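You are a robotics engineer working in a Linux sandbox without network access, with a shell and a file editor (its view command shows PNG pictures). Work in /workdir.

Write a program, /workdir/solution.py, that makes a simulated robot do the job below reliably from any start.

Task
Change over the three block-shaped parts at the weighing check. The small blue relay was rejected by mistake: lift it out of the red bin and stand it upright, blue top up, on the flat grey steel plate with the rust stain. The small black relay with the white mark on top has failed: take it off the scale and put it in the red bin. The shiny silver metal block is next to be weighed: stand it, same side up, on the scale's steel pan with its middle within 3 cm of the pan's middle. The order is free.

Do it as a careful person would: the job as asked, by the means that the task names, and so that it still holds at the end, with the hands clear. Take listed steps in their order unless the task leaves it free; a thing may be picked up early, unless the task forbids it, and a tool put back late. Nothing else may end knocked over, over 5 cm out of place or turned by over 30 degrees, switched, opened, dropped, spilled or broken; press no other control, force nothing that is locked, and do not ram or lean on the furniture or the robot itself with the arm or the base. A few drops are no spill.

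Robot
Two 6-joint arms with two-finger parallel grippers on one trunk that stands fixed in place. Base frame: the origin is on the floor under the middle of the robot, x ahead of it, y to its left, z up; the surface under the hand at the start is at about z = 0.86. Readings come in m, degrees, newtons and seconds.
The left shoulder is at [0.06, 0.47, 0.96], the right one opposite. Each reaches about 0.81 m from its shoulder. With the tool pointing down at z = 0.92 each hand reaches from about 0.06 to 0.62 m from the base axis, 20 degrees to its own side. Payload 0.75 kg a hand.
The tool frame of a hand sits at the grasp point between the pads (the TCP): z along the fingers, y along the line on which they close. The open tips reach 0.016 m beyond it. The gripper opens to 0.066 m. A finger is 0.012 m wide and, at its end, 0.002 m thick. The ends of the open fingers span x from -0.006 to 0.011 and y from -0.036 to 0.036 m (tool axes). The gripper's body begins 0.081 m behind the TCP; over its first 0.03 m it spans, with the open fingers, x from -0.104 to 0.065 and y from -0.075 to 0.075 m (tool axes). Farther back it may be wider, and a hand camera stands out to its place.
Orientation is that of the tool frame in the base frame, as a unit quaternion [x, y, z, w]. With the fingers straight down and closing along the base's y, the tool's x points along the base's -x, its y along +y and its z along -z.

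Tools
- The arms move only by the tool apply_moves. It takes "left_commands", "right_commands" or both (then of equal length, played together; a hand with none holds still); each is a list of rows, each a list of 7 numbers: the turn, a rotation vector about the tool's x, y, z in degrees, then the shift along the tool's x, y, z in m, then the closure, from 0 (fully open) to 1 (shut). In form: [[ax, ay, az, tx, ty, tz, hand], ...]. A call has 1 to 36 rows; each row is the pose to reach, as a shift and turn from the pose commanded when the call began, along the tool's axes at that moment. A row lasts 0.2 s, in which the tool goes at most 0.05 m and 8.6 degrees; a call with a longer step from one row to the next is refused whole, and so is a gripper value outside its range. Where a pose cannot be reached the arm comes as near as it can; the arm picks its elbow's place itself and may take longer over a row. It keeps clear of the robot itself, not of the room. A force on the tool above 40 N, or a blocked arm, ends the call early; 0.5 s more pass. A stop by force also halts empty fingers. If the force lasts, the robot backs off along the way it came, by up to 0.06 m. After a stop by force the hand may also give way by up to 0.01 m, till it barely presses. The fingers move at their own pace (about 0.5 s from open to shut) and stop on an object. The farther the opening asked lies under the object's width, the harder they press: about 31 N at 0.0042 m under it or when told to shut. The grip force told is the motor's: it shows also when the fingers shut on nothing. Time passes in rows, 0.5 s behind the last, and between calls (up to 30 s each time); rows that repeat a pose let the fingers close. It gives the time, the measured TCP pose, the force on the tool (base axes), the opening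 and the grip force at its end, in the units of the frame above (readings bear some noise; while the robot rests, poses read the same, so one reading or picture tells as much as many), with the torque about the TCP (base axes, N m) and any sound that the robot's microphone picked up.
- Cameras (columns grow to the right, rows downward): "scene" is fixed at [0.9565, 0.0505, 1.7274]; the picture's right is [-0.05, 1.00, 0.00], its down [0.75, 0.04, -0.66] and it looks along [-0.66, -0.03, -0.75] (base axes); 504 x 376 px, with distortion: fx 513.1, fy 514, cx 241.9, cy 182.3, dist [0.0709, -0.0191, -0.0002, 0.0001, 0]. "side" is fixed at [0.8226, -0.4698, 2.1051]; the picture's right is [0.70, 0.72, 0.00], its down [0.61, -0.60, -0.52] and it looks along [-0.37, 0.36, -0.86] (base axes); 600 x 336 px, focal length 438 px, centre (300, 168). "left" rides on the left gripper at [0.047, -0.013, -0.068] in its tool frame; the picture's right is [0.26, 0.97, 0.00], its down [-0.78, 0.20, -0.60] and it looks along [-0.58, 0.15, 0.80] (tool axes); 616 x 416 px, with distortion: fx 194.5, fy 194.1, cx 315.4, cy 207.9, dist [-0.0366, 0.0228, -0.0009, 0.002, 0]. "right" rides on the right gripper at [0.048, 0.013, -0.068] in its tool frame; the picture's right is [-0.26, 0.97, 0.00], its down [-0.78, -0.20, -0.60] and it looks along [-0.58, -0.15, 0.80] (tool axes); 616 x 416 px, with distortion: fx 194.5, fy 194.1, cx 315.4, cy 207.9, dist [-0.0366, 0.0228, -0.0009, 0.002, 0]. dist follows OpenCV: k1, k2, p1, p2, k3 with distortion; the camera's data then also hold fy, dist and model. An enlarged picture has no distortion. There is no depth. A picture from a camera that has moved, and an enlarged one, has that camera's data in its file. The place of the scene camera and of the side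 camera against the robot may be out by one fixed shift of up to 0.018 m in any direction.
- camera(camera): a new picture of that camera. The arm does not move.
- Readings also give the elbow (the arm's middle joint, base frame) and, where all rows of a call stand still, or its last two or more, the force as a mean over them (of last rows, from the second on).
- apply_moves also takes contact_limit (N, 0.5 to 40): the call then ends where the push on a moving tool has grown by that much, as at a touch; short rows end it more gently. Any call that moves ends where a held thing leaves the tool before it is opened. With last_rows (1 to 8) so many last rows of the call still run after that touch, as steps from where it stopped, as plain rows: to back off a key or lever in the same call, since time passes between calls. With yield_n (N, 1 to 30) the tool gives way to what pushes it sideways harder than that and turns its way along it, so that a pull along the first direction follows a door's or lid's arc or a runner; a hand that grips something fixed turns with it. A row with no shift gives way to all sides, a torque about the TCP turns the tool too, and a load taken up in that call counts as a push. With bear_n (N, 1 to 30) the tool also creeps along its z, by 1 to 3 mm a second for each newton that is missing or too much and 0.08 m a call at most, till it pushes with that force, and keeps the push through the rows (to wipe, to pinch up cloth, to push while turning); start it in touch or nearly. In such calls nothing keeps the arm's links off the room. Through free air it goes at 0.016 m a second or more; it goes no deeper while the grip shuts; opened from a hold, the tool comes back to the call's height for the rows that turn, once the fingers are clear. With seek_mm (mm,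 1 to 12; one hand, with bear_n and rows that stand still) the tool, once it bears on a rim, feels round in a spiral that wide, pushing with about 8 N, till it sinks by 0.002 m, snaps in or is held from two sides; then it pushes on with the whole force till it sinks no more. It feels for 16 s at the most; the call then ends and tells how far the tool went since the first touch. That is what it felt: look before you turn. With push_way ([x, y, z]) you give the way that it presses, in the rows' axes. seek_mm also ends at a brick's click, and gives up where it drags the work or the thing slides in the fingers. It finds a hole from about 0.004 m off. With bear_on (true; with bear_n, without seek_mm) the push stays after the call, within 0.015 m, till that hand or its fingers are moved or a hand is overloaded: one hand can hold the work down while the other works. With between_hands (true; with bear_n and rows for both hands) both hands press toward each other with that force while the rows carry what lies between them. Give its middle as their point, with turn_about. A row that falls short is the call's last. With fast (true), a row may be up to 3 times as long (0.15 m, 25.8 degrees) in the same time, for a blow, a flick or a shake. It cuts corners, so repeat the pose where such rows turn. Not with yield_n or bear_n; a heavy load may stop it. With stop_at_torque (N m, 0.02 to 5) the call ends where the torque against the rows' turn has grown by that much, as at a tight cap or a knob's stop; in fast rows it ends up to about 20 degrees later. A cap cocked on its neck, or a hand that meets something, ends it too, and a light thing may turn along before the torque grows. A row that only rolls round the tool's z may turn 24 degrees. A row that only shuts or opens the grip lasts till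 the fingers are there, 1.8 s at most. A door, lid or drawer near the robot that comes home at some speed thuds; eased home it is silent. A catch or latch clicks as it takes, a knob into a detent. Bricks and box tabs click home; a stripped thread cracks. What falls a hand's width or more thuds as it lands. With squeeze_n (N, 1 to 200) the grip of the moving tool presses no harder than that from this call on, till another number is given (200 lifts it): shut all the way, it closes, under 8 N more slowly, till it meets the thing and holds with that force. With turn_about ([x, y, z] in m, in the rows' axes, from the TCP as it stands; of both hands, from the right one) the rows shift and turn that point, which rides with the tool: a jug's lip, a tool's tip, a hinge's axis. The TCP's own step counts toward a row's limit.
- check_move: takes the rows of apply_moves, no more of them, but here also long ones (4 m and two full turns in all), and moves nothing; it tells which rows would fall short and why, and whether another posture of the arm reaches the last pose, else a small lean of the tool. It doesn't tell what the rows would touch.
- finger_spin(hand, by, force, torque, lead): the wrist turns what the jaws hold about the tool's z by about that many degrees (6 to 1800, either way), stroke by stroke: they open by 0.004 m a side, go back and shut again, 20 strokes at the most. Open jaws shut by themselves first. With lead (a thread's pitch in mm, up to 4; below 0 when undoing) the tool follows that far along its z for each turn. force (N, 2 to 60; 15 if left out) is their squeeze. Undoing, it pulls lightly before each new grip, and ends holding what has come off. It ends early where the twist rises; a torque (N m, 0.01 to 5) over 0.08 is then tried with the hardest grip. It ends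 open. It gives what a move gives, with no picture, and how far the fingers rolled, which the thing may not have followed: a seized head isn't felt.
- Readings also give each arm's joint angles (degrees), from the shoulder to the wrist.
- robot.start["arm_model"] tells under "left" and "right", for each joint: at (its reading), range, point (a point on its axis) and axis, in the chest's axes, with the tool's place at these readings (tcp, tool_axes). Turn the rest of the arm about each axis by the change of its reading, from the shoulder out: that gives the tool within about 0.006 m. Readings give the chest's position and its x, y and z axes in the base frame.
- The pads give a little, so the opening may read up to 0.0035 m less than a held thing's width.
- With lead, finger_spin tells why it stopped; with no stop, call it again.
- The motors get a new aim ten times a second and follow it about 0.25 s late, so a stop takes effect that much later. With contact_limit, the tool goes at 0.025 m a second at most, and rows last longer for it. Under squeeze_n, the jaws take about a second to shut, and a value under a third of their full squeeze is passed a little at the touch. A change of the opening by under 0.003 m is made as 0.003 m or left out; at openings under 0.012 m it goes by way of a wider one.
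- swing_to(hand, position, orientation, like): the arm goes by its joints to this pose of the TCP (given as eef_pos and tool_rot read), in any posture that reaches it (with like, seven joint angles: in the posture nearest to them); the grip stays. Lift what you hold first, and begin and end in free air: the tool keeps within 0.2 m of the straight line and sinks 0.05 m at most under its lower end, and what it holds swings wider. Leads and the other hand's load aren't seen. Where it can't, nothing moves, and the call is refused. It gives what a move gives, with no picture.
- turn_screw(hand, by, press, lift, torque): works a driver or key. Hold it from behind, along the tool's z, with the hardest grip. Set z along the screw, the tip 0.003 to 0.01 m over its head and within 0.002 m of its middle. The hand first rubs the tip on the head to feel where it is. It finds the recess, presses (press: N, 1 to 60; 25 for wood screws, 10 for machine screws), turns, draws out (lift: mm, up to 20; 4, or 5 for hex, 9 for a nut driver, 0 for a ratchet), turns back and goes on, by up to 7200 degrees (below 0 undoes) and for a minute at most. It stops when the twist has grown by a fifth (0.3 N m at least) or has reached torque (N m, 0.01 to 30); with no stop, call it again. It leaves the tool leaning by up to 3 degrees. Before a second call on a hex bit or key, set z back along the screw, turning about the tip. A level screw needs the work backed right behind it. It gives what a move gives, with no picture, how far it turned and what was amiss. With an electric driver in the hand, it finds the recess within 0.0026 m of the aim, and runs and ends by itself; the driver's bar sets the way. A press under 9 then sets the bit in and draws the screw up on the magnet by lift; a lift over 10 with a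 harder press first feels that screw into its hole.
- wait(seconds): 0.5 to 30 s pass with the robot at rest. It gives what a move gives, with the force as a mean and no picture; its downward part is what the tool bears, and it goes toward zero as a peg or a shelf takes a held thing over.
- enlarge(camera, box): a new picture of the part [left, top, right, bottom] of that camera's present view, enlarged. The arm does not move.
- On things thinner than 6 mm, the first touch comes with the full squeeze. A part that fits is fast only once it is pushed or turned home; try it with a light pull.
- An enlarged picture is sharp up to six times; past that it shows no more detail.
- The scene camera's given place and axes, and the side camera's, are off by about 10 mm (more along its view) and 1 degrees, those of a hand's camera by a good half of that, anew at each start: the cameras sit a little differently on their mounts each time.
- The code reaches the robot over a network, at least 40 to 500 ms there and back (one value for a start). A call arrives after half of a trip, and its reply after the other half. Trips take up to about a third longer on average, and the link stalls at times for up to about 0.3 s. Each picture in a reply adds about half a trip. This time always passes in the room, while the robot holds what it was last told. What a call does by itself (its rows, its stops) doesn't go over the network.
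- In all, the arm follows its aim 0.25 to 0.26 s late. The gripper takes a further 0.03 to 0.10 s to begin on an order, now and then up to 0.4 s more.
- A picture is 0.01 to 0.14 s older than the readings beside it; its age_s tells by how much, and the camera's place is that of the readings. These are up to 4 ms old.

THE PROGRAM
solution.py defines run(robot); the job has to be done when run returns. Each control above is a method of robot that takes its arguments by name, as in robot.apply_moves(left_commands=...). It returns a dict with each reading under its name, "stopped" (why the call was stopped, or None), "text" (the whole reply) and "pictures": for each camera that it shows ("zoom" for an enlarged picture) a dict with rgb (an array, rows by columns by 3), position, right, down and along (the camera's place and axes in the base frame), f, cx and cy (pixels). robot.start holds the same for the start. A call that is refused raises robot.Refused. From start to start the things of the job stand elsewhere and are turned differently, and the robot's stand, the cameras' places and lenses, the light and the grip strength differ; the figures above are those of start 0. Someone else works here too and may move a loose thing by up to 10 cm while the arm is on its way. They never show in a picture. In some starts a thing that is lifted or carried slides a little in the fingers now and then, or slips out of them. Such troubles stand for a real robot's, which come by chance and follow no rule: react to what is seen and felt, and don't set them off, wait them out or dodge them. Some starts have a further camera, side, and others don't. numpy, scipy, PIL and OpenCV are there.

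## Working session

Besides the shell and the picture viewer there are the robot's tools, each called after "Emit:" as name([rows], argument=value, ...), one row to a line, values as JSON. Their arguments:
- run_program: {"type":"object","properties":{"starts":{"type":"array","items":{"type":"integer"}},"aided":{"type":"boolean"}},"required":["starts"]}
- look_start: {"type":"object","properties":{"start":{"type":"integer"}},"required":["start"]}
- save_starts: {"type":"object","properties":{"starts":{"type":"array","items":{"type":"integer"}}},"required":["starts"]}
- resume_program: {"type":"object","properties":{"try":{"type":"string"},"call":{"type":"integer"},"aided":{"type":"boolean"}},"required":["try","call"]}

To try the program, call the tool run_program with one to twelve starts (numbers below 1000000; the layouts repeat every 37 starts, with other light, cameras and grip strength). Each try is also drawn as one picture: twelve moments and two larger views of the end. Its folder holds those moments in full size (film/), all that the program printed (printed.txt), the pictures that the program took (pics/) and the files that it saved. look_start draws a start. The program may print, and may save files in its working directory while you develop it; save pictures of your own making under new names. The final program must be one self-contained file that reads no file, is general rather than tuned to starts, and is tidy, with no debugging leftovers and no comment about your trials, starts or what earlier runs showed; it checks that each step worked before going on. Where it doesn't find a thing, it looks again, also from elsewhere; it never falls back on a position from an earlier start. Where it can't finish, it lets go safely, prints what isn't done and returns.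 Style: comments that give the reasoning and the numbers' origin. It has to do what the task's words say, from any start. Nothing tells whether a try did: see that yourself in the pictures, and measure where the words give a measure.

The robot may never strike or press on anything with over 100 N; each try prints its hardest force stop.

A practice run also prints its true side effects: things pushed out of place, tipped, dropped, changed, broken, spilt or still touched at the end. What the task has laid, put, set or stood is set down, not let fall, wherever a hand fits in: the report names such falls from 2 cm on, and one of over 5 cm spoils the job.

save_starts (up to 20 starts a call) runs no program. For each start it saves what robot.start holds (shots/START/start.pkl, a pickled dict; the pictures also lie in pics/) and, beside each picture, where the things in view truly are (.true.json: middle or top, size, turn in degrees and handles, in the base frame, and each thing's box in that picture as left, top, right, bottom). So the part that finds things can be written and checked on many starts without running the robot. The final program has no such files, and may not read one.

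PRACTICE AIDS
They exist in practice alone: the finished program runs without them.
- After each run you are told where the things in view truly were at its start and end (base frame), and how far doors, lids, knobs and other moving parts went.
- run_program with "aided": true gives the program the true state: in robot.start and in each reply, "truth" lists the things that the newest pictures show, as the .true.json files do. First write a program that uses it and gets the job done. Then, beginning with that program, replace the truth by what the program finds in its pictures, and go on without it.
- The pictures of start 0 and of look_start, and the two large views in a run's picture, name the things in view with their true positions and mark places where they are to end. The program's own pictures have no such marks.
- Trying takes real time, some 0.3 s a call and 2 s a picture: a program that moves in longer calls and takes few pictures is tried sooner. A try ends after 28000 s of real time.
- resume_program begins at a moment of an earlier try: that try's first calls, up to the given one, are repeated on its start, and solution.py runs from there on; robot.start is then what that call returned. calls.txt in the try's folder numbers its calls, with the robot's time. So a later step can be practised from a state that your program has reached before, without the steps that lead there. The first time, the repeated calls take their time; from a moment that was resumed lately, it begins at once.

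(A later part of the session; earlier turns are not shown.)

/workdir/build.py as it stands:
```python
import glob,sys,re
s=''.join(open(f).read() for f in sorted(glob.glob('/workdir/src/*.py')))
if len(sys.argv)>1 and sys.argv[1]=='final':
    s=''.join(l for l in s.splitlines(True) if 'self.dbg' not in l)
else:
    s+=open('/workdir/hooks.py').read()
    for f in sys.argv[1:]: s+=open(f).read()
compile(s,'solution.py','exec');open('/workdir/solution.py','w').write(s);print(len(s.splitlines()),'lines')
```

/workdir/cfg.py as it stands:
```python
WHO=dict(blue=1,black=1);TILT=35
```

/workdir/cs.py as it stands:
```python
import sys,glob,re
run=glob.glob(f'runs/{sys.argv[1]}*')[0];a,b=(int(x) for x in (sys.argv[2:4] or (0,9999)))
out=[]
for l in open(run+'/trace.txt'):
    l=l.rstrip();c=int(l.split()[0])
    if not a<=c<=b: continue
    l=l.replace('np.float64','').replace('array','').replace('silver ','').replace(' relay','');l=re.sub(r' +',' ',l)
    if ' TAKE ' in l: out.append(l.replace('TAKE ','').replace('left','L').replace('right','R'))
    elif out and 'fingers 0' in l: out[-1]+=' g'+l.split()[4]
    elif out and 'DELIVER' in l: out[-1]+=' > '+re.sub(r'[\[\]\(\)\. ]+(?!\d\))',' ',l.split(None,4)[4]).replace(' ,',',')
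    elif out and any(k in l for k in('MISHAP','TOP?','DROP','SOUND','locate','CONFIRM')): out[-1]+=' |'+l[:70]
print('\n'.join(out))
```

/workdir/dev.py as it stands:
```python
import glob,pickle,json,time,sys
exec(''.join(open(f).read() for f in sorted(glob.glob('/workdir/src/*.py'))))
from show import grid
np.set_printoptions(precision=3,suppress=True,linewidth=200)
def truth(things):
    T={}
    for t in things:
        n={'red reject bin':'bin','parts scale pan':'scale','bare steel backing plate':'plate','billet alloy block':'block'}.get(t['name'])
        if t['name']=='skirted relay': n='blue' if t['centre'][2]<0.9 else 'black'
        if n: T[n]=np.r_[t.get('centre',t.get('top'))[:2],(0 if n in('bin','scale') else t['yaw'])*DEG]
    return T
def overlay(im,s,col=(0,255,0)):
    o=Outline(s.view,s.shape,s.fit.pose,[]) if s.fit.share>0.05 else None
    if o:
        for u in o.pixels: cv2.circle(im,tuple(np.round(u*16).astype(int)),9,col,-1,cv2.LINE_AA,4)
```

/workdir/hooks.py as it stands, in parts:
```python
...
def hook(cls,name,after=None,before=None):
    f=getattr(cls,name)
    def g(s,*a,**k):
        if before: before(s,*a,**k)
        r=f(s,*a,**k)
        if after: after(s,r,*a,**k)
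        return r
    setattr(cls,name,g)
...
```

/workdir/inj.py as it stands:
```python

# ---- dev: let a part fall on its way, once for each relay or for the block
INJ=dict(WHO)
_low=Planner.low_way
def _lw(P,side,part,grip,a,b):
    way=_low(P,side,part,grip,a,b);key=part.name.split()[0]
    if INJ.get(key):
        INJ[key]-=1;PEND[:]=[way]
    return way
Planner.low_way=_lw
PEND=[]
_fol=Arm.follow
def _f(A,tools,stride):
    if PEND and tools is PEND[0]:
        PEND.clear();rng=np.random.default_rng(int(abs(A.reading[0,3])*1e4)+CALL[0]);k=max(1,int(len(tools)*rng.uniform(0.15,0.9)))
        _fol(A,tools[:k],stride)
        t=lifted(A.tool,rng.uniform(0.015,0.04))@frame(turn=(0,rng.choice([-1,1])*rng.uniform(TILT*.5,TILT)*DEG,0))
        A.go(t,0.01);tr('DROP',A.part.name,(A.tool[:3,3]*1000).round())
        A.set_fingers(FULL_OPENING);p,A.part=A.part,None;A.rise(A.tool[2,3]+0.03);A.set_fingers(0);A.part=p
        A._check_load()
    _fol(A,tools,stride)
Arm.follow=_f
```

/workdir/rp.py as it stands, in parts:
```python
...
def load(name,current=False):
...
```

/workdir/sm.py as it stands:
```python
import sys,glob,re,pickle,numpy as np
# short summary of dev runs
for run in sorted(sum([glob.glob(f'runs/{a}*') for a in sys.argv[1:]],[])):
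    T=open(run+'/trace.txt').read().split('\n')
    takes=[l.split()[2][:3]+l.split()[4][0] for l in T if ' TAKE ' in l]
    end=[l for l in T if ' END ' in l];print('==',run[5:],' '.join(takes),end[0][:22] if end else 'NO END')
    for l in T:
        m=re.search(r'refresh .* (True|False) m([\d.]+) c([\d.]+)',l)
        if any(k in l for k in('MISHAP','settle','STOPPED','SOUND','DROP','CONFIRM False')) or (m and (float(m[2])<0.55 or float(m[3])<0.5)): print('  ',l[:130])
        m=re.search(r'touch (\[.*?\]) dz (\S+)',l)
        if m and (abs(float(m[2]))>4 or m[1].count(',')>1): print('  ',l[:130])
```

Emit:
run_program(starts=[88,90,92,85,87,93,75,77], aided=true)

```text
start 88: the program ran to its end; ended at 210 s after 137 calls; force stops 0; side effects: none; picture: runs/019_start88/film.png
truly, at the start (base frame, m): skirted relay middle [0.45, 0.2, 0.887], turned -90.0 degrees; bare steel backing plate middle [0.297, 0.349, 0.865], turned 96.0 degrees; skirted relay middle [0.331, -0.189, 0.933], turned -72.0 degrees; red reject bin middle [0.49, 0.2, 0.922], turned -90.0 degrees; billet alloy block middle [0.312, 0.132, 0.883], turned 70.0 degrees; parts scale pan top [0.445, -0.11, 0.91], turned -180.0 degrees; scale tare key middle [0.265, -0.22, 0.894], slid to -0.0 (shut 0.0, open 0.002); scale power key middle [0.265, -0.17, 0.894], slid to -0.0 (shut 0.0, open 0.002)
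truly, at the end (base frame, m): skirted relay middle [0.301, 0.349, 0.893], turned -91.0 degrees; bare steel backing plate middle [0.297, 0.349, 0.865], turned 96.0 degrees; skirted relay middle [0.464, 0.179, 0.887], turned -91.0 degrees; red reject bin middle [0.49, 0.2, 0.922], turned -90.0 degrees; billet alloy block middle [0.441, -0.114, 0.933], turned 45.0 degrees; parts scale pan top [0.445, -0.11, 0.91], turned 180.0 degrees; scale power key middle [0.265, -0.17, 0.894], slid to -0.0 (shut 0.0, open 0.002); scale tare key middle [0.265, -0.22, 0.894], slid to -0.0 (shut 0.0, open 0.002); parts scale middle [0.41, -0.11, 0.885], turned 180.0 degrees; intake tube middle [0.716, -0.231, 0.911], turned -90.0 degrees
truly, parts that move: scale tare key slides from 0 (shut) to 2 (open) mm: -0 at the start, -0 to -0 on the way, -0 at the end; scale power key slides from 0 (shut) to 2 (open) mm: -0 at the start, -0 to -0 on the way, -0 at the end

start 90: the program ran to its end; ended at 283 s after 166 calls; force stops 0; side effects: none; picture: runs/019_start90/film.png
truly, at the start (base frame, m): skirted relay middle [0.45, 0.15, 0.887], turned -90.0 degrees; bare steel backing plate middle [0.302, 0.329, 0.865], turned -172.0 degrees; skirted relay middle [0.326, -0.092, 0.933], turned 136.0 degrees; red reject bin middle [0.49, 0.15, 0.922], turned -90.0 degrees; billet alloy block middle [0.31, 0.106, 0.883], turned 66.0 degrees; parts scale pan top [0.445, -0.16, 0.91], turned -180.0 degrees; scale tare key middle [0.265, -0.27, 0.894], slid to -0.0 (shut 0.0, open 0.002); scale power key middle [0.265, -0.22, 0.894], slid to -0.0 (shut 0.0, open 0.002); parts scale middle [0.41, -0.16, 0.885], turned -180.0 degrees
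truly, at the end (base frame, m): skirted relay middle [0.301, 0.327, 0.893], turned -106.0 degrees; bare steel backing plate middle [0.302, 0.329, 0.865], turned -172.0 degrees; skirted relay middle [0.461, 0.139, 0.887], turned -180.0 degrees; red reject bin middle [0.49, 0.15, 0.922], turned -90.0 degrees; billet alloy block middle [0.445, -0.16, 0.933], turned -29.0 degrees; parts scale pan top [0.445, -0.16, 0.91], turned -180.0 degrees; scale power key middle [0.265, -0.22, 0.894], slid to -0.0 (shut 0.0, open 0.002); parts scale middle [0.41, -0.16, 0.885], turned -180.0 degrees; scale tare key middle [0.265, -0.27, 0.894], slid to -0.0 (shut 0.0, open 0.002); intake tube middle [0.716, -0.281, 0.911], turned -90.0 degrees
truly, parts that move: scale tare key slides from 0 (shut) to 2 (open) mm: -0 at the start, -0 to -0 on the way, -0 at the end; scale power key slides from 0 (shut) to 2 (open) mm: -0 at the start, -0 to -0 on the way, -0 at the end; degreaser spray bottle trigger turns from 0 (shut) to 20 (open) degrees: -0 at the start, -0 to -0 on the way, -0 at the end

start 92: the program ran to its end; ended at 234 s after 172 calls; force stops 0; side effects: none; picture: runs/019_start92/film.png
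truly, at the start (base frame, m): skirted relay middle [0.45, 0.2, 0.887], turned -90.0 degrees; bare steel backing plate middle [0.281, 0.388, 0.865], turned 108.0 degrees; skirted relay middle [0.335, -0.154, 0.933], turned -39.0 degrees; red reject bin middle [0.49, 0.2, 0.922], turned -90.0 degrees; billet alloy block middle [0.264, 0.132, 0.883], turned 46.0 degrees; parts scale pan top [0.445, -0.11, 0.91], turned -180.0 degrees; scale tare key middle [0.265, -0.22, 0.894], slid to -0.0 (shut 0.0, open 0.002); scale power key middle [0.265, -0.17, 0.894], slid to -0.0 (shut 0.0, open 0.002)
truly, at the end (base frame, m): skirted relay middle [0.281, 0.388, 0.893], turned -77.0 degrees; bare steel backing plate middle [0.281, 0.388, 0.865], turned 108.0 degrees; skirted relay middle [0.464, 0.18, 0.887], turned 0.0 degrees; red reject bin middle [0.49, 0.2, 0.922], turned -90.0 degrees; billet alloy block middle [0.444, -0.114, 0.933], turned 17.0 degrees; parts scale pan top [0.445, -0.11, 0.91], turned 180.0 degrees; scale power key middle [0.265, -0.17, 0.894], slid to -0.0 (shut 0.0, open 0.002); scale tare key middle [0.265, -0.22, 0.894], slid to -0.0 (shut 0.0, open 0.002); parts scale middle [0.41, -0.11, 0.885], turned 180.0 degrees; intake tube middle [0.716, -0.231, 0.911], turned -90.0 degrees
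truly, parts that move: scale tare key slides from 0 (shut) to 2 (open) mm: -0 at the start, -0 to -0 on the way, -0 at the end; scale power key slides from 0 (shut) to 2 (open) mm: -0 at the start, -0 to -0 on the way, -0 at the end
the black relay is not as planned for; trying again

start 85: the program ran to its end; ended at 271 s after 178 calls; force stops 0; side effects: none; picture: runs/019_start85/film.png
truly, at the start (base frame, m): skirted relay middle [0.45, 0.15, 0.887], turned -90.0 degrees; bare steel backing plate middle [0.334, 0.344, 0.865], turned 137.0 degrees; skirted relay middle [0.376, -0.222, 0.933], turned -129.0 degrees; red reject bin middle [0.49, 0.15, 0.922], turned -90.0 degrees; billet alloy block middle [0.322, 0.162, 0.883], turned -136.0 degrees; parts scale pan top [0.445, -0.16, 0.91], turned -180.0 degrees; scale tare key middle [0.265, -0.27, 0.894], slid to -0.0 (shut 0.0, open 0.002); scale power key middle [0.265, -0.22, 0.894], slid to -0.0 (shut 0.0, open 0.002); parts scale middle [0.41, -0.16, 0.885], turned -180.0 degrees
truly, at the end (base frame, m): skirted relay middle [0.337, 0.349, 0.893], turned -104.0 degrees; bare steel backing plate middle [0.334, 0.344, 0.865], turned 137.0 degrees; skirted relay middle [0.462, 0.128, 0.887], turned 180.0 degrees; red reject bin middle [0.49, 0.15, 0.922], turned -90.0 degrees; billet alloy block middle [0.446, -0.161, 0.933], turned -162.0 degrees; parts scale pan top [0.445, -0.16, 0.91], turned -180.0 degrees; scale power key middle [0.265, -0.22, 0.894], slid to -0.0 (shut 0.0, open 0.002); scale tare key middle [0.265, -0.27, 0.894], slid to -0.0 (shut 0.0, open 0.002); parts scale middle [0.41, -0.16, 0.885], turned -180.0 degrees
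truly, parts that move: scale tare key slides from 0 (shut) to 2 (open) mm: -0 at the start, -0 to -0 on the way, -0 at the end; scale power key slides from 0 (shut) to 2 (open) mm: -0 at the start, -0 to -0 on the way, -0 at the end; degreaser spray bottle trigger turns from 0 (shut) to 20 (open) degrees: -0 at the start, -0 to -0 on the way, -0 at the end
the black relay is not as planned for; trying again

start 87: the program ran to its end; ended at 211 s after 138 calls; force stops 0; side effects: none; picture: runs/019_start87/film.png
truly, at the start (base frame, m): skirted relay middle [0.45, 0.15, 0.887], turned -90.0 degrees; bare steel backing plate middle [0.276, 0.285, 0.865], turned 75.0 degrees; skirted relay middle [0.412, -0.117, 0.933], turned 110.0 degrees; red reject bin middle [0.49, 0.15, 0.922], turned -90.0 degrees; billet alloy block middle [0.275, 0.07, 0.883], turned -41.0 degrees; parts scale pan top [0.445, -0.16, 0.91], turned -180.0 degrees; scale tare key middle [0.265, -0.27, 0.894], slid to -0.0 (shut 0.0, open 0.002); scale power key middle [0.265, -0.22, 0.894], slid to -0.0 (shut 0.0, open 0.002); parts scale middle [0.41, -0.16, 0.885], turned -180.0 degrees
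truly, at the end (base frame, m): skirted relay middle [0.278, 0.286, 0.893], turned -91.0 degrees; bare steel backing plate middle [0.276, 0.285, 0.865], turned 75.0 degrees; skirted relay middle [0.464, 0.137, 0.887], turned 180.0 degrees; red reject bin middle [0.49, 0.15, 0.922], turned -90.0 degrees; billet alloy block middle [0.445, -0.16, 0.933], turned -72.0 degrees; parts scale pan top [0.445, -0.16, 0.91], turned 180.0 degrees; scale power key middle [0.265, -0.22, 0.894], slid to -0.0 (shut 0.0, open 0.002); scale tare key middle [0.265, -0.27, 0.894], slid to -0.0 (shut 0.0, open 0.002); parts scale middle [0.41, -0.16, 0.885], turned 180.0 degrees
truly, parts that move: scale tare key slides from 0 (shut) to 2 (open) mm: -0 at the start, -0 to -0 on the way, -0 at the end; scale power key slides from 0 (shut) to 2 (open) mm: -0 at the start, -0 to -0 on the way, -0 at the end; degreaser spray bottle trigger turns from 0 (shut) to 20 (open) degrees: -0 at the start, -0 to -0 on the way, -0 at the end

start 93: the program ran to its end; ended at 196 s after 144 calls; force stops 0; side effects: none; picture: runs/019_start93/film.png
truly, at the start (base frame, m): skirted relay middle [0.45, 0.1, 0.887], turned -90.0 degrees; bare steel backing plate middle [0.363, 0.316, 0.865], turned -151.0 degrees; skirted relay middle [0.391, -0.155, 0.933], turned 17.0 degrees; red reject bin middle [0.49, 0.1, 0.922], turned -90.0 degrees; billet alloy block middle [0.372, -0.013, 0.883], turned 91.0 degrees; parts scale pan top [0.445, -0.21, 0.91], turned -180.0 degrees; scale tare key middle [0.265, -0.32, 0.894], slid to -0.0 (shut 0.0, open 0.002); scale power key middle [0.265, -0.27, 0.894], slid to -0.0 (shut 0.0, open 0.002); parts scale middle [0.41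, -0.21, 0.885], turned -180.0 degrees
truly, at the end (base frame, m): skirted relay middle [0.363, 0.314, 0.893], turned -107.0 degrees; bare steel backing plate middle [0.363, 0.316, 0.865], turned -151.0 degrees; skirted relay middle [0.46, 0.086, 0.887], turned 88.0 degrees; red reject bin middle [0.49, 0.1, 0.922], turned -90.0 degrees; billet alloy block middle [0.446, -0.21, 0.933], turned 75.0 degrees; parts scale pan top [0.445, -0.21, 0.91], turned 180.0 degrees; scale power key middle [0.265, -0.27, 0.894], slid to -0.0 (shut 0.0, open 0.002); parts scale middle [0.41, -0.21, 0.885], turned 180.0 degrees; scale tare key middle [0.265, -0.32, 0.894], slid to -0.0 (shut 0.0, open 0.002); wire brush middle [0.3, 0.6, 0.88], turned -90.0 degrees
truly, parts that move: scale tare key slides from 0 (shut) to 2 (open) mm: -0 at the start, -0 to -0 on the way, -0 at the end; scale power key slides from 0 (shut) to 2 (open) mm: -0 at the start, -0 to -0 on the way, -0 at the end; degreaser spray bottle trigger turns from 0 (shut) to 20 (open) degrees: -0 at the start, -0 to -0 on the way, -0 at the end

start 75: the program ran to its end; ended at 196 s after 138 calls; force stops 0; side effects: none; picture: runs/019_start75/film.png
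truly, at the start (base frame, m): skirted relay middle [0.45, 0.1, 0.887], turned -90.0 degrees; bare steel backing plate middle [0.352, 0.286, 0.865], turned -110.0 degrees; skirted relay middle [0.406, -0.226, 0.933], turned 2.0 degrees; red reject bin middle [0.49, 0.1, 0.922], turned -90.0 degrees; billet alloy block middle [0.288, 0.059, 0.883], turned -53.0 degrees; parts scale pan top [0.445, -0.21, 0.91], turned -180.0 degrees; scale tare key middle [0.265, -0.32, 0.894], slid to -0.0 (shut 0.0, open 0.002); scale power key middle [0.265, -0.27, 0.894], slid to -0.0 (shut 0.0, open 0.002); parts scale middle [0.41, -0.21, 0.885], turned -180.0 degrees
truly, at the end (base frame, m): skirted relay middle [0.351, 0.281, 0.893], turned -107.0 degrees; bare steel backing plate middle [0.352, 0.286, 0.865], turned -110.0 degrees; skirted relay middle [0.463, 0.088, 0.887], turned 89.0 degrees; red reject bin middle [0.49, 0.1, 0.922], turned -90.0 degrees; billet alloy block middle [0.447, -0.211, 0.933], turned -90.0 degrees; parts scale pan top [0.445, -0.21, 0.91], turned -180.0 degrees; scale power key middle [0.265, -0.27, 0.894], slid to -0.0 (shut 0.0, open 0.002); parts scale middle [0.41, -0.21, 0.885], turned -180.0 degrees; scale tare key middle [0.265, -0.32, 0.894], slid to -0.0 (shut 0.0, open 0.002); wire brush middle [0.3, 0.6, 0.88], turned -90.0 degrees
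truly, parts that move: scale tare key slides from 0 (shut) to 2 (open) mm: -0 at the start, -0 to -0 on the way, -0 at the end; scale power key slides from 0 (shut) to 2 (open) mm: -0 at the start, -0 to -0 on the way, -0 at the end; degreaser spray bottle trigger turns from 0 (shut) to 20 (open) degrees: -0 at the start, -0 to -0 on the way, -0 at the end

start 77: the program ran to its end; ended at 257 s after 145 calls; force stops 0; side effects: none; picture: runs/019_start77/film.png
truly, at the start (base frame, m): skirted relay middle [0.45, 0.05, 0.887], turned -90.0 degrees; bare steel backing plate middle [0.302, 0.173, 0.865], turned 86.0 degrees; skirted relay middle [0.373, -0.246, 0.933], turned -49.0 degrees; red reject bin middle [0.49, 0.05, 0.922], turned -90.0 degrees; billet alloy block middle [0.33, -0.029, 0.883], turned -164.0 degrees; parts scale pan top [0.445, -0.26, 0.91], turned -180.0 degrees; scale power key middle [0.265, -0.32, 0.894], slid to -0.0 (shut 0.0, open 0.002); parts scale middle [0.41, -0.26, 0.885], turned -180.0 degrees; scale tare key middle [0.265, -0.37, 0.894], slid to -0.0 (shut 0.0, open 0.002)
truly, at the end (base frame, m): skirted relay middle [0.301, 0.172, 0.893], turned 178.0 degrees; bare steel backing plate middle [0.302, 0.173, 0.865], turned 86.0 degrees; skirted relay middle [0.46, 0.038, 0.887], turned -180.0 degrees; red reject bin middle [0.49, 0.05, 0.922], turned -90.0 degrees; billet alloy block middle [0.447, -0.257, 0.933], turned 165.0 degrees; parts scale pan top [0.445, -0.26, 0.91], turned 180.0 degrees; parts scale middle [0.41, -0.26, 0.885], turned 180.0 degrees; scale power key middle [0.265, -0.32, 0.894], slid to -0.0 (shut 0.0, open 0.002); scale tare key middle [0.265, -0.37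, 0.894], slid to -0.0 (shut 0.0, open 0.002); wire brush middle [0.3, 0.55, 0.88], turned -90.0 degrees; sponge middle [0.535, 0.46, 0.876]
truly, parts that move: scale power key slides from 0 (shut) to 2 (open) mm: -0 at the start, -0 to -0 on the way, -0 at the end; scale tare key slides from 0 (shut) to 2 (open) mm: -0 at the start, -0 to -0 on the way, -0 at the end; degreaser spray bottle trigger turns from 0 (shut) to 20 (open) degrees: -0 at the start, -0 to -0 on the way, -0 at the end
```

```bash
cd /workdir; export OMP_NUM_THREADS=1; python3 sm.py 019; for s in 85 90 92; do python3 cs.py 019_start$s; done; python3 - <<'E'
import pickle,glob
for r in sorted(glob.glob('runs/01[89]*')):
    S=pickle.load(open(r+'/log.pkl','rb'))[0];print(r[5:],list(S['pictures']),end='; ')
E
```

```text
== 019_start75 blul blar blal silr 138 END cpu 19 sim 195
    36   touch [8.9, 0.1] dz 5.7 Fz [5.2, 13.1, 11.2]
    67   touch [4.6, 0.2] dz 7.8 Fz [-6.1, 8.2, 8.2]
== 019_start77 blul silr blar blal 145 END cpu 20 sim 254
   120    settle n0 [ 0.2 -0.4  5.1] [-0.1  0.   0.1] lag [-0.3 -4.  27.3]
== 019_start85 blul blar blar blal sill silr 178 END cpu 24 sim 269
    46   refresh black relay right True m0.02 c0.00 s1.00 (355,-270,-37) z910
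    46 MISHAP the black relay is not as planned for
    66   refresh steel plate right False m0.30 c1.00 s0.79 (340,344,-44) z860
   124   refresh red bin left False m0.30 c1.00 s0.73 (496,148,-1) z860
   135    settle n1 [-0.2  0.7  4.6] [-0.4 -0.2 -0.1] lag [ 2.4  0.7 40.1]
   142   refresh silver block left False m0.37 c1.00 s0.87 (372,-94,30) z910
== 019_start87 blul blar blal silr 138 END cpu 20 sim 209
    53    settle n0 [-0.6  0.5  5.2] [-0.6 -0.3 -0.2] lag [-0.5  3.5 21.9]
    60    settle n0 [-1.3 -1.4 -4.2] [-0.3  1.   0.1] lag [-0.2 -0.4 38. ]
    70   refresh steel plate right False m0.32 c1.00 s0.93 (283,286,75) z860
== 019_start88 blul blar blal sill 137 END cpu 18 sim 207
    15    settle n0 [-0.4  0.2 -4.7] [0.6 0.3 0.2] lag [-2.   0.6 -6.3]
    83    settle n0 [-0.6  0.7 -4.7] [ 0.2  0.4 -0.5] lag [-3.2  1.6 24. ]
    85    settle n1 [ 0.2 -1.9  4.1] [-0.3 -0.2  0.1] lag [-2.   0.1  7.1]
   111   refresh red bin left False m0.41 c1.00 s0.57 (490,203,0) z860
   129   refresh silver block left True m0.47 c1.00 s0.84 (441,-111,45) z910
== 019_start90 blul sill silr blar blal 166 END cpu 24 sim 280
    15    settle n0 [-0.   1.  -4.5] [-0.2 -0.5 -0.1] lag [-1.3 -0.4 -4.8]
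    16    settle n0 [-0.5  1.3 -4.6] [-0.1 -0.6 -0.8] lag [-1.3 -0.4 -4.8]
   138   refresh black relay left True m0.52 c1.00 s0.94 (291,31,-1) z860
== 019_start92 blul blar blar blal sill silr 172 END cpu 23 sim 232
    47   refresh black relay right True m0.02 c0.00 s1.00 (420,-209,-31) z910
    47 MISHAP the black relay is not as planned for
    60    settle n0 [1.6 0.2 4.8] [-0.6 -0.2 -0.3] lag [ 0.1  3.6 20.1]
   137   refresh silver block left True m0.53 c1.00 s1.00 (365,-28,28) z910
   145   refresh steel plate right False m0.31 c1.00 s1.00 (282,383,-72) z860
   149   refresh steel plate right False m0.30 c1.00 s1.00 (282,383,-72) z860
== 019_start93 blul blar blal silr 144 END cpu 18 sim 195
 8 blue L (454,154,-1) z864 w27 tilt5 h33 yaw-91 cost[3.4, 103.5, 9.1] g27.0 >  343, 348, 870, -105, 0.1 
 37 black R (380,-226,-38) z910 w27 tilt-10 h27 yaw52 cost[5.1, 9.1] | 46 MISHAP the black is not as planned for
 46 black R (355,-270,-37) z910 w27 tilt-10 h27 yaw53 cost[5.1, 7.3] g27.0 >  318, 30, 860, 90, 4.8 
 73 black L (322,36,-1) z860 w27 tilt-5 h33 yaw-1 cost[2.7, 7.3] g27.0 >  465, 128, 864, -90, 1.1 
111 block L (329,161,43) z860 w42 tilt-40 h29 yaw-47 cost[7.3] g41.0 >  368, -90, 910, -60, 3.6 
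142 block R (372,-94,30) z910 w42 tilt0 h27 yaw120 cost[0.0] g41.0 >  447, -164, 910, 105, 0.0  |178 CONFIRM True [(0.01), (0.07), (0.08), (0.05)]
 8 blue L (448,152,-1) z864 w27 tilt5 h27 yaw89 cost[3.6, 103.5, 5.0] g26.9 >  299, 328, 870, 75, 0.2 
 36 block L (309,109,67) z860 w42 tilt-20 h28 yaw-23 cost[9.5, 5.0] g40.9 >  264, 60, 860, -90, 4.9 
 63 block R (265,58,-0) z860 w42 tilt-10 h27 yaw90 cost[6.7, 0.3] g40.9 >  445, -158, 910, 60, 0.0 
 96 black R (326,-90,-45) z910 w27 tilt-5 h27 yaw45 cost[5.6] g26.9 >  291, 30, 860, 90, 5.3 
122 black L (292,31,-1) z860 w27 tilt0 h27 yaw-91 cost[1.6] g26.9 >  459, 142, 864, -90, 0.4  |166 CONFIRM True [(0.0), (0.1), (0.07), (0.03)]
 8 blue L (451,199,3) z864 w27 tilt5 h27 yaw-87 cost[3.4, 103.5, 4.8] g27.2 >  282, 383, 870, -75, 0.0 
 38 black R (340,-159,-38) z910 w27 tilt-10 h27 yaw52 cost[6.1, 4.8] | 47 MISHAP the black is not as planned for
 47 black R (420,-209,-31) z910 w27 tilt-10 h27 yaw-31 cost[6.1, 6.0] g26.9 >  342, 0, 910, 30, 6.0 
 72 black L (342,1,30) z910 w27 tilt-5 h27 yaw-60 cost[2.2, 5.0] g26.9 >  460, 177, 864, -90, 0.8 
109 block L (263,130,45) z860 w42 tilt-20 h28 yaw-45 cost[4.6] g41.0 >  366, -30, 910, -60, 4.0 
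137 block R (365,-28,28) z910 w42 tilt-10 h27 yaw118 cost[0.4] g41.0 >  444, -114, 910, 105, 0.0  |172 CONFIRM True [(0.01), (0.13), (0.01), (0.04)]
018_start74 ['scene', 'right', 'left', 'side']; 018_start76 ['scene', 'right', 'left', 'side']; 018_start78 ['scene', 'right', 'left', 'side']; 018_start80 ['scene', 'right', 'left', 'side']; 018_start82 ['scene', 'right', 'left', 'side']; 018_start84 ['scene', 'right', 'left', 'side']; 019_start75 ['scene', 'right', 'left', 'side']; 019_start77 ['scene', 'right', 'left', 'side']; 019_start85 ['scene', 'right', 'left', 'side']; 019_start87 ['scene', 'right', 'left', 'side']; 019_start88 ['scene', 'right', 'left', 'side']; 019_start90 ['scene', 'right', 'left', 'side']; 019_start92 ['scene', 'right', 'left', 'side']; 019_start93 ['scene', 'right', 'left', 'side']; 
```

```bash
cd /workdir; python3 - <<'E'
import pickle,glob,os
no=[];yes=0
for r in sorted(glob.glob('shots/*/start.pkl')):
    S=pickle.load(open(r,'rb'))
    if 'side' in S['pictures']: yes+=1
    else: no.append(r)
print(yes,no)
no=[];yes=0
for r in sorted(glob.glob('runs/*/log.pkl')):
    try: S=pickle.load(open(r,'rb'))[0]
    except Exception as e: continue
    if not isinstance(S,dict) or 'pictures' not in S: continue
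    if 'side' in S['pictures']: yes+=1
    else: no.append(r)
print(yes,no)
E
cat t7.py
```

```text
20 []
39 []
from dev import *
from t8 import err
for st in map(int,sys.argv[1:]):
    S=pickle.load(open(f'shots/{st}/start.pkl','rb'))
    T=truth(sum([json.load(open(f'shots/{st}/pics/000_{c}.true.json'))['things'] for c in S['pictures']],[]))
    W=World(S);t0=time.time();out=[]
    for h in SIDES: out.append('m%d'%W.find_mount(h,S['pictures'][h],0.066))
    fixed=[View(c,S['pictures'][c]) for c in ('scene','side') if c in S['pictures']];hands=[W.hand_view(h,S['pictures'][h],finger_faces(0.066)) for h in SIDES]
    for n in ('bin','scale'): W.locate(getattr(W,n),fixed[:1],(0.43,0),0.58)
    for v in fixed[1:]+hands:
        for th in (W.bin,W.scale):
            if not th.known: continue
            s=W.check(v,th);out.append('%.1f'%s.score)
            if s.good: W.accept(th,s,False)
    for n in ('plate','blue','black','block'):
        th=getattr(W,n);ok=W.locate(th,fixed[:1]+hands,(0.43,0),0.58)
        d=sorted(W.dbg,key=lambda a:-a[0]);oth=[a for a,p in d if np.linalg.norm(p-T[n][:2])>0.02]
        out.append('| %s %s %s/%s'%(n[:3],err(W,n,T) if ok else 'NONE',d[0][0] if d else '-',oth[0] if oth else '-'))
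    print(st,err(W,'bin',T),err(W,'scale',T),' '.join(out),'%.0fs'%(time.time()-t0),flush=True)
```

```bash
cd /workdir; cat > noside.py <<'E'

hook(World,'__init__',lambda W,r,*a:W.fixed_cameras.remove('side'))
E
echo 'WHO=dict(silver=1);TILT=35' > cfg.py; python3 build.py cfg.py inj.py noside.py
```

```text
1740 lines
```

Emit:
run_program(starts=[111,113,115,120], aided=true)

```text
start 111: the program ran to its end; ended at 1109 s after 891 calls; force stops 0; side effects: billet block tipped; picture: runs/020_start111/film.png
truly, at the start (base frame, m): skirted relay middle [0.45, 0.15, 0.887], turned -90.0 degrees; bare steel backing plate middle [0.262, 0.349, 0.865], turned -89.0 degrees; skirted relay middle [0.361, -0.171, 0.933], turned -13.0 degrees; red reject bin middle [0.49, 0.15, 0.922], turned -90.0 degrees; billet alloy block middle [0.293, 0.035, 0.883], turned -72.0 degrees; parts scale pan top [0.445, -0.16, 0.91], turned -180.0 degrees; scale tare key middle [0.265, -0.27, 0.894], slid to -0.0 (shut 0.0, open 0.002); scale power key middle [0.265, -0.22, 0.894], slid to -0.0 (shut 0.0, open 0.002); parts scale middle [0.41, -0.16, 0.885], turned -180.0 degrees
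truly, at the end (base frame, m): skirted relay middle [0.265, 0.353, 0.893], turned -90.0 degrees; bare steel backing plate middle [0.262, 0.349, 0.865], turned -89.0 degrees; skirted relay middle [0.461, 0.138, 0.887], turned 0.0 degrees; red reject bin middle [0.49, 0.15, 0.922], turned -90.0 degrees; billet alloy block middle [0.365, -0.121, 0.937], turned -60.0 degrees; parts scale pan top [0.445, -0.16, 0.91], turned 180.0 degrees; parts scale middle [0.41, -0.16, 0.885], turned 180.0 degrees; scale power key middle [0.265, -0.22, 0.894], slid to -0.0 (shut 0.0, open 0.002); scale tare key middle [0.265, -0.27, 0.894], slid to -0.0 (shut 0.0, open 0.002); wire brush middle [0.3, 0.65, 0.88], turned -90.0 degrees; intake tube middle [0.716, -0.281, 0.911], turned -90.0 degrees; sponge middle [0.535, 0.56, 0.876]; degreaser spray bottle middle [0.535, 0.72, 0.995], turned -90.0 degrees
truly, parts that move: scale tare key slides from 0 (shut) to 2 (open) mm: -0 at the start, -0 to -0 on the way, -0 at the end; scale power key slides from 0 (shut) to 2 (open) mm: -0 at the start, -0 to -0 on the way, -0 at the end; degreaser spray bottle trigger turns from 0 (shut) to 20 (open) degrees: -0 at the start, -0 to -0 on the way, -0 at the end
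the black relay is not where it was; trying again
the silver block has slipped out; trying again
Not done: the silver block is not in its place.

start 113: the program ran to its end; ended at 1115 s after 852 calls; force stops 0; side effects: billet block tipped; picture: runs/020_start113/film.png
truly, at the start (base frame, m): skirted relay middle [0.45, 0.15, 0.887], turned -90.0 degrees; bare steel backing plate middle [0.305, 0.296, 0.865], turned -172.0 degrees; skirted relay middle [0.37, -0.115, 0.933], turned -20.0 degrees; red reject bin middle [0.49, 0.15, 0.922], turned -90.0 degrees; billet alloy block middle [0.291, 0.073, 0.883], turned -92.0 degrees; parts scale pan top [0.445, -0.16, 0.91], turned -180.0 degrees; scale tare key middle [0.265, -0.27, 0.894], slid to -0.0 (shut 0.0, open 0.002); scale power key middle [0.265, -0.22, 0.894], slid to -0.0 (shut 0.0, open 0.002); parts scale middle [0.41, -0.16, 0.885], turned -180.0 degrees
truly, at the end (base frame, m): skirted relay middle [0.301, 0.293, 0.893], turned -91.0 degrees; bare steel backing plate middle [0.305, 0.296, 0.865], turned -172.0 degrees; skirted relay middle [0.459, 0.141, 0.887], turned 0.0 degrees; red reject bin middle [0.49, 0.15, 0.922], turned -90.0 degrees; billet alloy block middle [0.362, -0.081, 0.931], turned -60.0 degrees; parts scale pan top [0.445, -0.16, 0.91], turned 180.0 degrees; parts scale middle [0.41, -0.16, 0.885], turned 180.0 degrees; scale power key middle [0.265, -0.22, 0.894], slid to -0.0 (shut 0.0, open 0.002); scale tare key middle [0.265, -0.27, 0.894], slid to -0.0 (shut 0.0, open 0.002); wire brush middle [0.3, 0.65, 0.88], turned -90.0 degrees; sponge middle [0.535, 0.56, 0.876]; intake tube middle [0.716, -0.281, 0.911], turned -90.0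 degrees; degreaser spray bottle middle [0.535, 0.72, 0.995], turned -90.0 degrees
truly, parts that move: scale tare key slides from 0 (shut) to 2 (open) mm: -0 at the start, -0 to -0 on the way, -0 at the end; scale power key slides from 0 (shut) to 2 (open) mm: -0 at the start, -0 to -0 on the way, -0 at the end; degreaser spray bottle trigger turns from 0 (shut) to 20 (open) degrees: -0 at the start, -0 to -0 on the way, -0 at the end
the silver block has slipped out; trying again
the fingers missed the silver block; trying again
the fingers missed the silver block; trying again
the fingers missed the silver block; trying again
Not done: the silver block is not in its place.

start 115: the program ran to its end; ended at 577 s after 311 calls; force stops 2, the hardest at 41 N; side effects: billet block tipped; billet block was dropped, not set down; billet alloy block was let fall 5 cm into its place; picture: runs/020_start115/film.png
truly, at the start (base frame, m): skirted relay middle [0.45, 0.2, 0.887], turned -90.0 degrees; bare steel backing plate middle [0.295, 0.352, 0.865], turned 89.0 degrees; skirted relay middle [0.387, -0.067, 0.933], turned -105.0 degrees; red reject bin middle [0.49, 0.2, 0.922], turned -90.0 degrees; billet alloy block middle [0.239, 0.18, 0.883], turned 167.0 degrees; parts scale pan top [0.445, -0.11, 0.91], turned -180.0 degrees; scale tare key middle [0.265, -0.22, 0.894], slid to -0.0 (shut 0.0, open 0.002); scale power key middle [0.265, -0.17, 0.894], slid to -0.0 (shut 0.0, open 0.002)
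truly, at the end (base frame, m): skirted relay middle [0.296, 0.35, 0.893], turned -90.0 degrees; bare steel backing plate middle [0.295, 0.352, 0.865], turned 89.0 degrees; skirted relay middle [0.463, 0.183, 0.887], turned -91.0 degrees; red reject bin middle [0.493, 0.206, 0.922], turned -92.0 degrees; billet alloy block middle [0.397, 0.08, 0.887], turned 78.0 degrees; parts scale pan top [0.445, -0.11, 0.91], turned 180.0 degrees; scale power key middle [0.265, -0.17, 0.894], slid to -0.0 (shut 0.0, open 0.002); parts scale middle [0.41, -0.11, 0.885], turned 180.0 degrees; scale tare key middle [0.265, -0.22, 0.894], slid to -0.0 (shut 0.0, open 0.002)
truly, parts that move: scale tare key slides from 0 (shut) to 2 (open) mm: -0 at the start, -0 to -0 on the way, -0 at the end; scale power key slides from 0 (shut) to 2 (open) mm: -0 at the start, -0 to -0 on the way, -0 at the end; degreaser spray bottle trigger turns from 0 (shut) to 20 (open) degrees: -0 at the start, -0 to -0 on the way, -0 at the end
the black relay is not as planned for; trying again
the silver block has slipped out; trying again
the silver block is not where it was; trying again
the left arm was stopped: stopped in row 9 (left hand): the force on the tool passed its limit at 40 N (the readings are from after the stop) (hand on the other arm); the commanded pose is now the measured one; trying again
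the right arm was stopped: stopped in row 7 (right hand): the force on the tool passed its limit at 41 N (the readings are from after the stop) (hand on the other arm); the commanded pose is now the measured one; trying again
the silver block is not where it was; trying again
the silver block is not where it was; trying again
Not done: the silver block is not in its place.

start 120: the program ran to its end; ended at 269 s after 165 calls; force stops 0; side effects: none; picture: runs/020_start120/film.png
truly, at the start (base frame, m): skirted relay middle [0.45, 0.15, 0.887], turned -90.0 degrees; bare steel backing plate middle [0.299, 0.314, 0.865], turned 5.0 degrees; skirted relay middle [0.402, -0.069, 0.933], turned -73.0 degrees; red reject bin middle [0.49, 0.15, 0.922], turned -90.0 degrees; billet alloy block middle [0.32, 0.124, 0.883], turned -169.0 degrees; parts scale pan top [0.445, -0.16, 0.91], turned -180.0 degrees; scale tare key middle [0.265, -0.27, 0.894], slid to -0.0 (shut 0.0, open 0.002); scale power key middle [0.265, -0.22, 0.894], slid to -0.0 (shut 0.0, open 0.002); parts scale middle [0.41, -0.16, 0.885], turned -180.0 degrees
truly, at the end (base frame, m): skirted relay middle [0.297, 0.312, 0.893], turned -91.0 degrees; bare steel backing plate middle [0.299, 0.314, 0.865], turned 5.0 degrees; skirted relay middle [0.457, 0.138, 0.887], turned 0.0 degrees; red reject bin middle [0.49, 0.15, 0.922], turned -90.0 degrees; billet alloy block middle [0.448, -0.159, 0.933], turned 135.0 degrees; parts scale pan top [0.445, -0.16, 0.91], turned -180.0 degrees; scale power key middle [0.265, -0.22, 0.894], slid to -0.0 (shut 0.0, open 0.002); parts scale middle [0.41, -0.16, 0.885], turned -180.0 degrees; scale tare key middle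 [0.265, -0.27, 0.894], slid to -0.0 (shut 0.0, open 0.002)
truly, parts that move: scale tare key slides from 0 (shut) to 2 (open) mm: -0 at the start, -0 to -0 on the way, -0 at the end; scale power key slides from 0 (shut) to 2 (open) mm: -0 at the start, -0 to -0 on the way, -0 at the end; degreaser spray bottle trigger turns from 0 (shut) to 20 (open) degrees: -0 at the start, -0 to -0 on the way, -0 at the end
the silver block has slipped out; trying again
```

```bash
cd /workdir; export OMP_NUM_THREADS=1; python3 cs.py 020_start111 | cut -c1-200 | head -16; grep -n "TOP?" runs/020_start111/trace.txt | head -12;  python3 cs.py 020_start113 | cut -c1-220| head -16; grep -n "TOP?" runs/020_start113/trace.txt | head
```

```text
 7 blue L (452,151,-1) z864 w27 tilt5 h33 yaw-91 cost[3.2, 103.5, 5.8] g26.9 >  266, 353, 870, -90, 0.0 
 36 black R (359,-172,-14) z910 w27 tilt-30 h28 yaw76 cost[7.8, 5.7] | 46 MISHAP the black is not where it was | 53 locate black True (356,-224,-15) z910 [(0.29, (36, -22)), (0.29, (
 53 black R (356,-224,-15) z910 w27 tilt-30 h28 yaw75 cost[7.7, 4.4] g27.2 >  264, 150, 860, 60, 6.0 
 79 black L (263,156,-30) z860 w27 tilt0 h27 yaw-120 cost[1.5, 3.5] g26.9 >  459, 140, 864, -90, 0.3 
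108 block R (293,35,-73) z860 w42 tilt10 h33 yaw197 cost[3.6] g40.9 >  444, -161, 910, 135, 0.2  |132 DROP block [357. -50. 997.] g0.0 |135 MISHAP the block has slipped out |145 locate block True (445
145 block R (445,-64,14) z910 LYING w44 tilt-20 h32 yaw14 cost[7.5] g41.4 >  364, -120, 910, 30, 6.9 
171 block R (365,-118,29) z910 LYING w44 tilt0 h31 yaw29 cost[6.8] g41.1 >  365, -120, 910, 30, 6.9 
194 block R (367,-122,31) z910 LYING w44 tilt0 h31 yaw31 cost[6.8] g41.1 >  365, -120, 910, 30, 6.9 
217 block R (366,-119,30) z910 LYING w44 tilt0 h31 yaw30 cost[6.8] g43.2 >  365, -120, 910, 30, 6.9 
240 block R (368,-118,26) z910 LYING w44 tilt0 h31 yaw116 cost[6.8] g45.6 >  365, -120, 910, 120, 6.9 
264 block R (364,-119,29) z910 LYING w44 tilt0 h31 yaw29 cost[6.8] g41.1 >  365, -120, 910, 30, 6.9 
288 block R (365,-120,30) z910 LYING w44 tilt0 h31 yaw30 cost[6.8] g41.1 >  365, -120, 910, 30, 6.9 
311 block R (366,-120,30) z910 LYING w44 tilt0 h31 yaw30 cost[6.8] g41.3 >  365, -120, 910, 30, 6.9 
335 block R (366,-119,29) z910 LYING w44 tilt0 h31 yaw29 cost[6.8] g41.1 >  365, -120, 910, 30, 6.9 
358 block R (367,-118,30) z910 LYING w44 tilt0 h31 yaw30 cost[6.8] g41.0 >  365, -120, 910, 30, 6.9 
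385 block R (366,-122,31) z910 LYING w44 tilt0 h31 yaw31 cost[6.8] g43.3 >  365, -120, 910, 30, 6.9 
 7 blue L (447,147,0) z864 w27 tilt5 h33 yaw-90 cost[3.1, 103.5, 3.9] g25.9 >  301, 288, 870, -90, 0.0 
 34 block R (291,67,-92) z860 w42 tilt20 h26 yaw178 cost[11.0, 4.1] g40.9 >  448, -164, 910, 150, 2.2  | 58 DROP block [ 369. -50. 1000.] g0.0 | 61 MISHAP the block has slipped out | 71 locate block True (353,40,37) z860
 71 black R (370,-121,-18) z910 w27 tilt-30 h28 yaw72 cost[7.0, 11.8] g26.9 >  266, 120, 860, 90, 5.6 
 97 black L (264,123,-0) z860 w27 tilt0 h27 yaw-90 cost[1.4, 8.9] g26.9 >  460, 135, 864, -90, 0.4 
129 block R (354,39,37) z860 LYING w44 tilt-20 h38 yaw37 cost[8.9] g54.2 |150 MISHAP the fingers missed the block |159 locate block True (357,32,39) z860 LYING [(0.05, (36, 21)), (0.05,
159 block R (357,32,39) z860 LYING w44 tilt-20 h38 yaw39 cost[8.9] g54.2 |174 MISHAP the fingers missed the block |183 locate block True (351,38,37) z860 LYING [(0.23, (35, 4)), (0.23, 
183 block R (351,38,37) z860 LYING w44 tilt-20 h38 yaw37 cost[8.9] g54.2 |197 MISHAP the fingers missed the block |207 locate block True (351,40,37) z860 [(0.11, (35, 4)), (0.11, (35, 4
207 block R (351,40,37) z860 w54 tilt-20 h34 yaw37 cost[7.4] g54.2 >  445, -169, 910, 15, 0.0  |239 TOP? False [ 1.5 3.2 14.1]
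239 block R (448,-168,12) z910 LYING w44 tilt0 h26 yaw102 cost[10.8] g45.5 >  364, -90, 910, 120, 10.9 
264 block R (364,-91,32) z910 LYING w44 tilt0 h26 yaw122 cost[10.8] g45.5 >  365, -90, 910, 120, 10.9 
287 block R (363,-91,30) z910 LYING w44 tilt0 h26 yaw120 cost[10.8] g45.5 >  365, -90, 910, 120, 10.9 
310 block R (363,-90,30) z910 LYING w44 tilt0 h26 yaw120 cost[10.8] g45.5 >  365, -90, 910, 120, 10.9 
334 block R (364,-90,30) z910 LYING w44 tilt0 h26 yaw120 cost[10.8] g45.5 >  365, -90, 910, 120, 10.9 
358 block R (363,-91,30) z910 LYING w44 tilt0 h26 yaw120 cost[10.8] g45.5 >  365, -90, 910, 120, 10.9 
383 block R (363,-90,31) z910 LYING w44 tilt0 h26 yaw121 cost[10.8] g45.5 >  364, -90, 910, 120, 10.9 
408 block R (362,-91,30) z910 LYING w44 tilt0 h26 yaw120 cost[10.8] g45.5 >  364, -90, 910, 120, 10.9 
85:239 TOP? False [ 1.5  3.2 14.1]
```

```bash
cd /workdir; export OMP_NUM_THREADS=1; sed -n '/DROP/,$p' runs/020_start115/trace.txt | cut -c1-190 | grep -v settle | head -60
```

```text
125 DROP silver block [330.  43. 988.]
128   fingers 0 -> 0.0 18.1
128 MISHAP the silver block has slipped out
131 FIND ['silver block']
143   afresh red bin right 0.88 (511,180,-5) z860
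143   afresh silver block scene 0.44 (186,143,51) z860
143  locate silver block True (186,143,51) z860 [(0.0, (19, 14)), (-0.03, (27, -1)), (-0.09, (40, 7)), (-0.09, (28, -1)), (-0.1, (40, 7)), (-0.11, (54, 3)), (-0.13, (51, 3))]
143 TAKE silver block left (186,143,51) z860 w42 tilt-20 h28 yaw-39 cost[4.5]
157   refresh silver block left False m0.12 c0.21 s1.00 (186,143,51) z860
157 MISHAP the silver block is not where it was
157 FIND ['silver block']
168 STOPPED stopped in row 9 (left hand): the force on the tool passed its limit at 40 N (the readings are from after the stop) (hand on the other arm); the commanded pose is now the measure
168 MISHAP the left arm was stopped: stopped in row 9 (left hand): the force on the tool passed its limit at 40 N (the readings are from after the stop) (hand on the other arm); the commande
168 FIND ['silver block']
169 STOPPED stopped in row 7 (right hand): the force on the tool passed its limit at 41 N (the readings are from after the stop) (hand on the other arm); the commanded pose is now the measur
169 MISHAP the right arm was stopped: stopped in row 7 (right hand): the force on the tool passed its limit at 41 N (the readings are from after the stop) (hand on the other arm); the comman
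169 FIND ['silver block']
182   afresh silver block scene 0.43 (276,-14,-4) z896 LYING
182  locate silver block True (276,-14,-4) z896 LYING [(0.0, (28, -1)), (-0.04, (35, 21)), (-0.05, (37, 27))]
182 TAKE silver block right (276,-14,-4) z896 LYING w44 tilt0 h31 yaw-4 cost[6.8]
212   refresh silver block right False m0.00 c1.00 s0.00 (276,-14,-4) z896 LYING
212 MISHAP the silver block is not where it was
212 FIND ['silver block']
229  locate silver block False (276,-14,-4) z896 LYING [(-0.03, (40, 8)), (-0.03, (40, 8)), (-0.04, (30, 2)), (-0.05, (40, 7)), (-0.05, (41, 8)), (-0.08, (49, 0)), (-0.09, (47, 1)), (-0.24, 
229 FIND ['silver block']
247  locate silver block False (275,-14,-4) z896 LYING [(-0.05, (33, 39)), (-0.07, (53, 0)), (-0.07, (53, 0)), (-0.08, (52, 1)), (-0.09, (32, 38)), (-0.1, (40, 8)), (-0.12, (40, 8)), (-0.13,
247 FIND ['silver block']
263   refresh steel plate right False m0.34 c1.00 s1.00 (298,349,88) z860
263   afresh silver block scene 0.44 (270,-241,-0) z896
263  locate silver block True (270,-241,-0) z896 [(0.01, (27, -24)), (0.0, (27, -25)), (-0.06, (39, 6)), (-0.1, (59, 3)), (-0.18, (39, 6)), (-0.19, (40, 8)), (-0.23, (40, 8))]
263 TAKE silver block right (270,-241,-0) z896 w42 tilt-5 h33 yaw90 cost[1.2]
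296   refresh steel plate right False m0.31 c1.00 s1.00 (298,349,88) z860
296   refresh silver block right False m0.00 c1.00 s0.00 (270,-241,-0) z896
296 MISHAP the silver block is not where it was
311 CONFIRM True [np.float64(0.15), np.float64(-0.04), np.float64(0.0)]
311 END cpu 76 sim 574.1 red b(492,201,-3) z860 scale(440,-113,-1) z860 steel(298,349,88) z860 blue (298,348,-0) z870 black(460,175,0) z864 silve(270,-241,-0) z896
311 offsets [-1.6  0.  -0.   2.  -0.5  3.7] [-0.8  0.9 -0.9 -0.3 -2.6  2.7]
```

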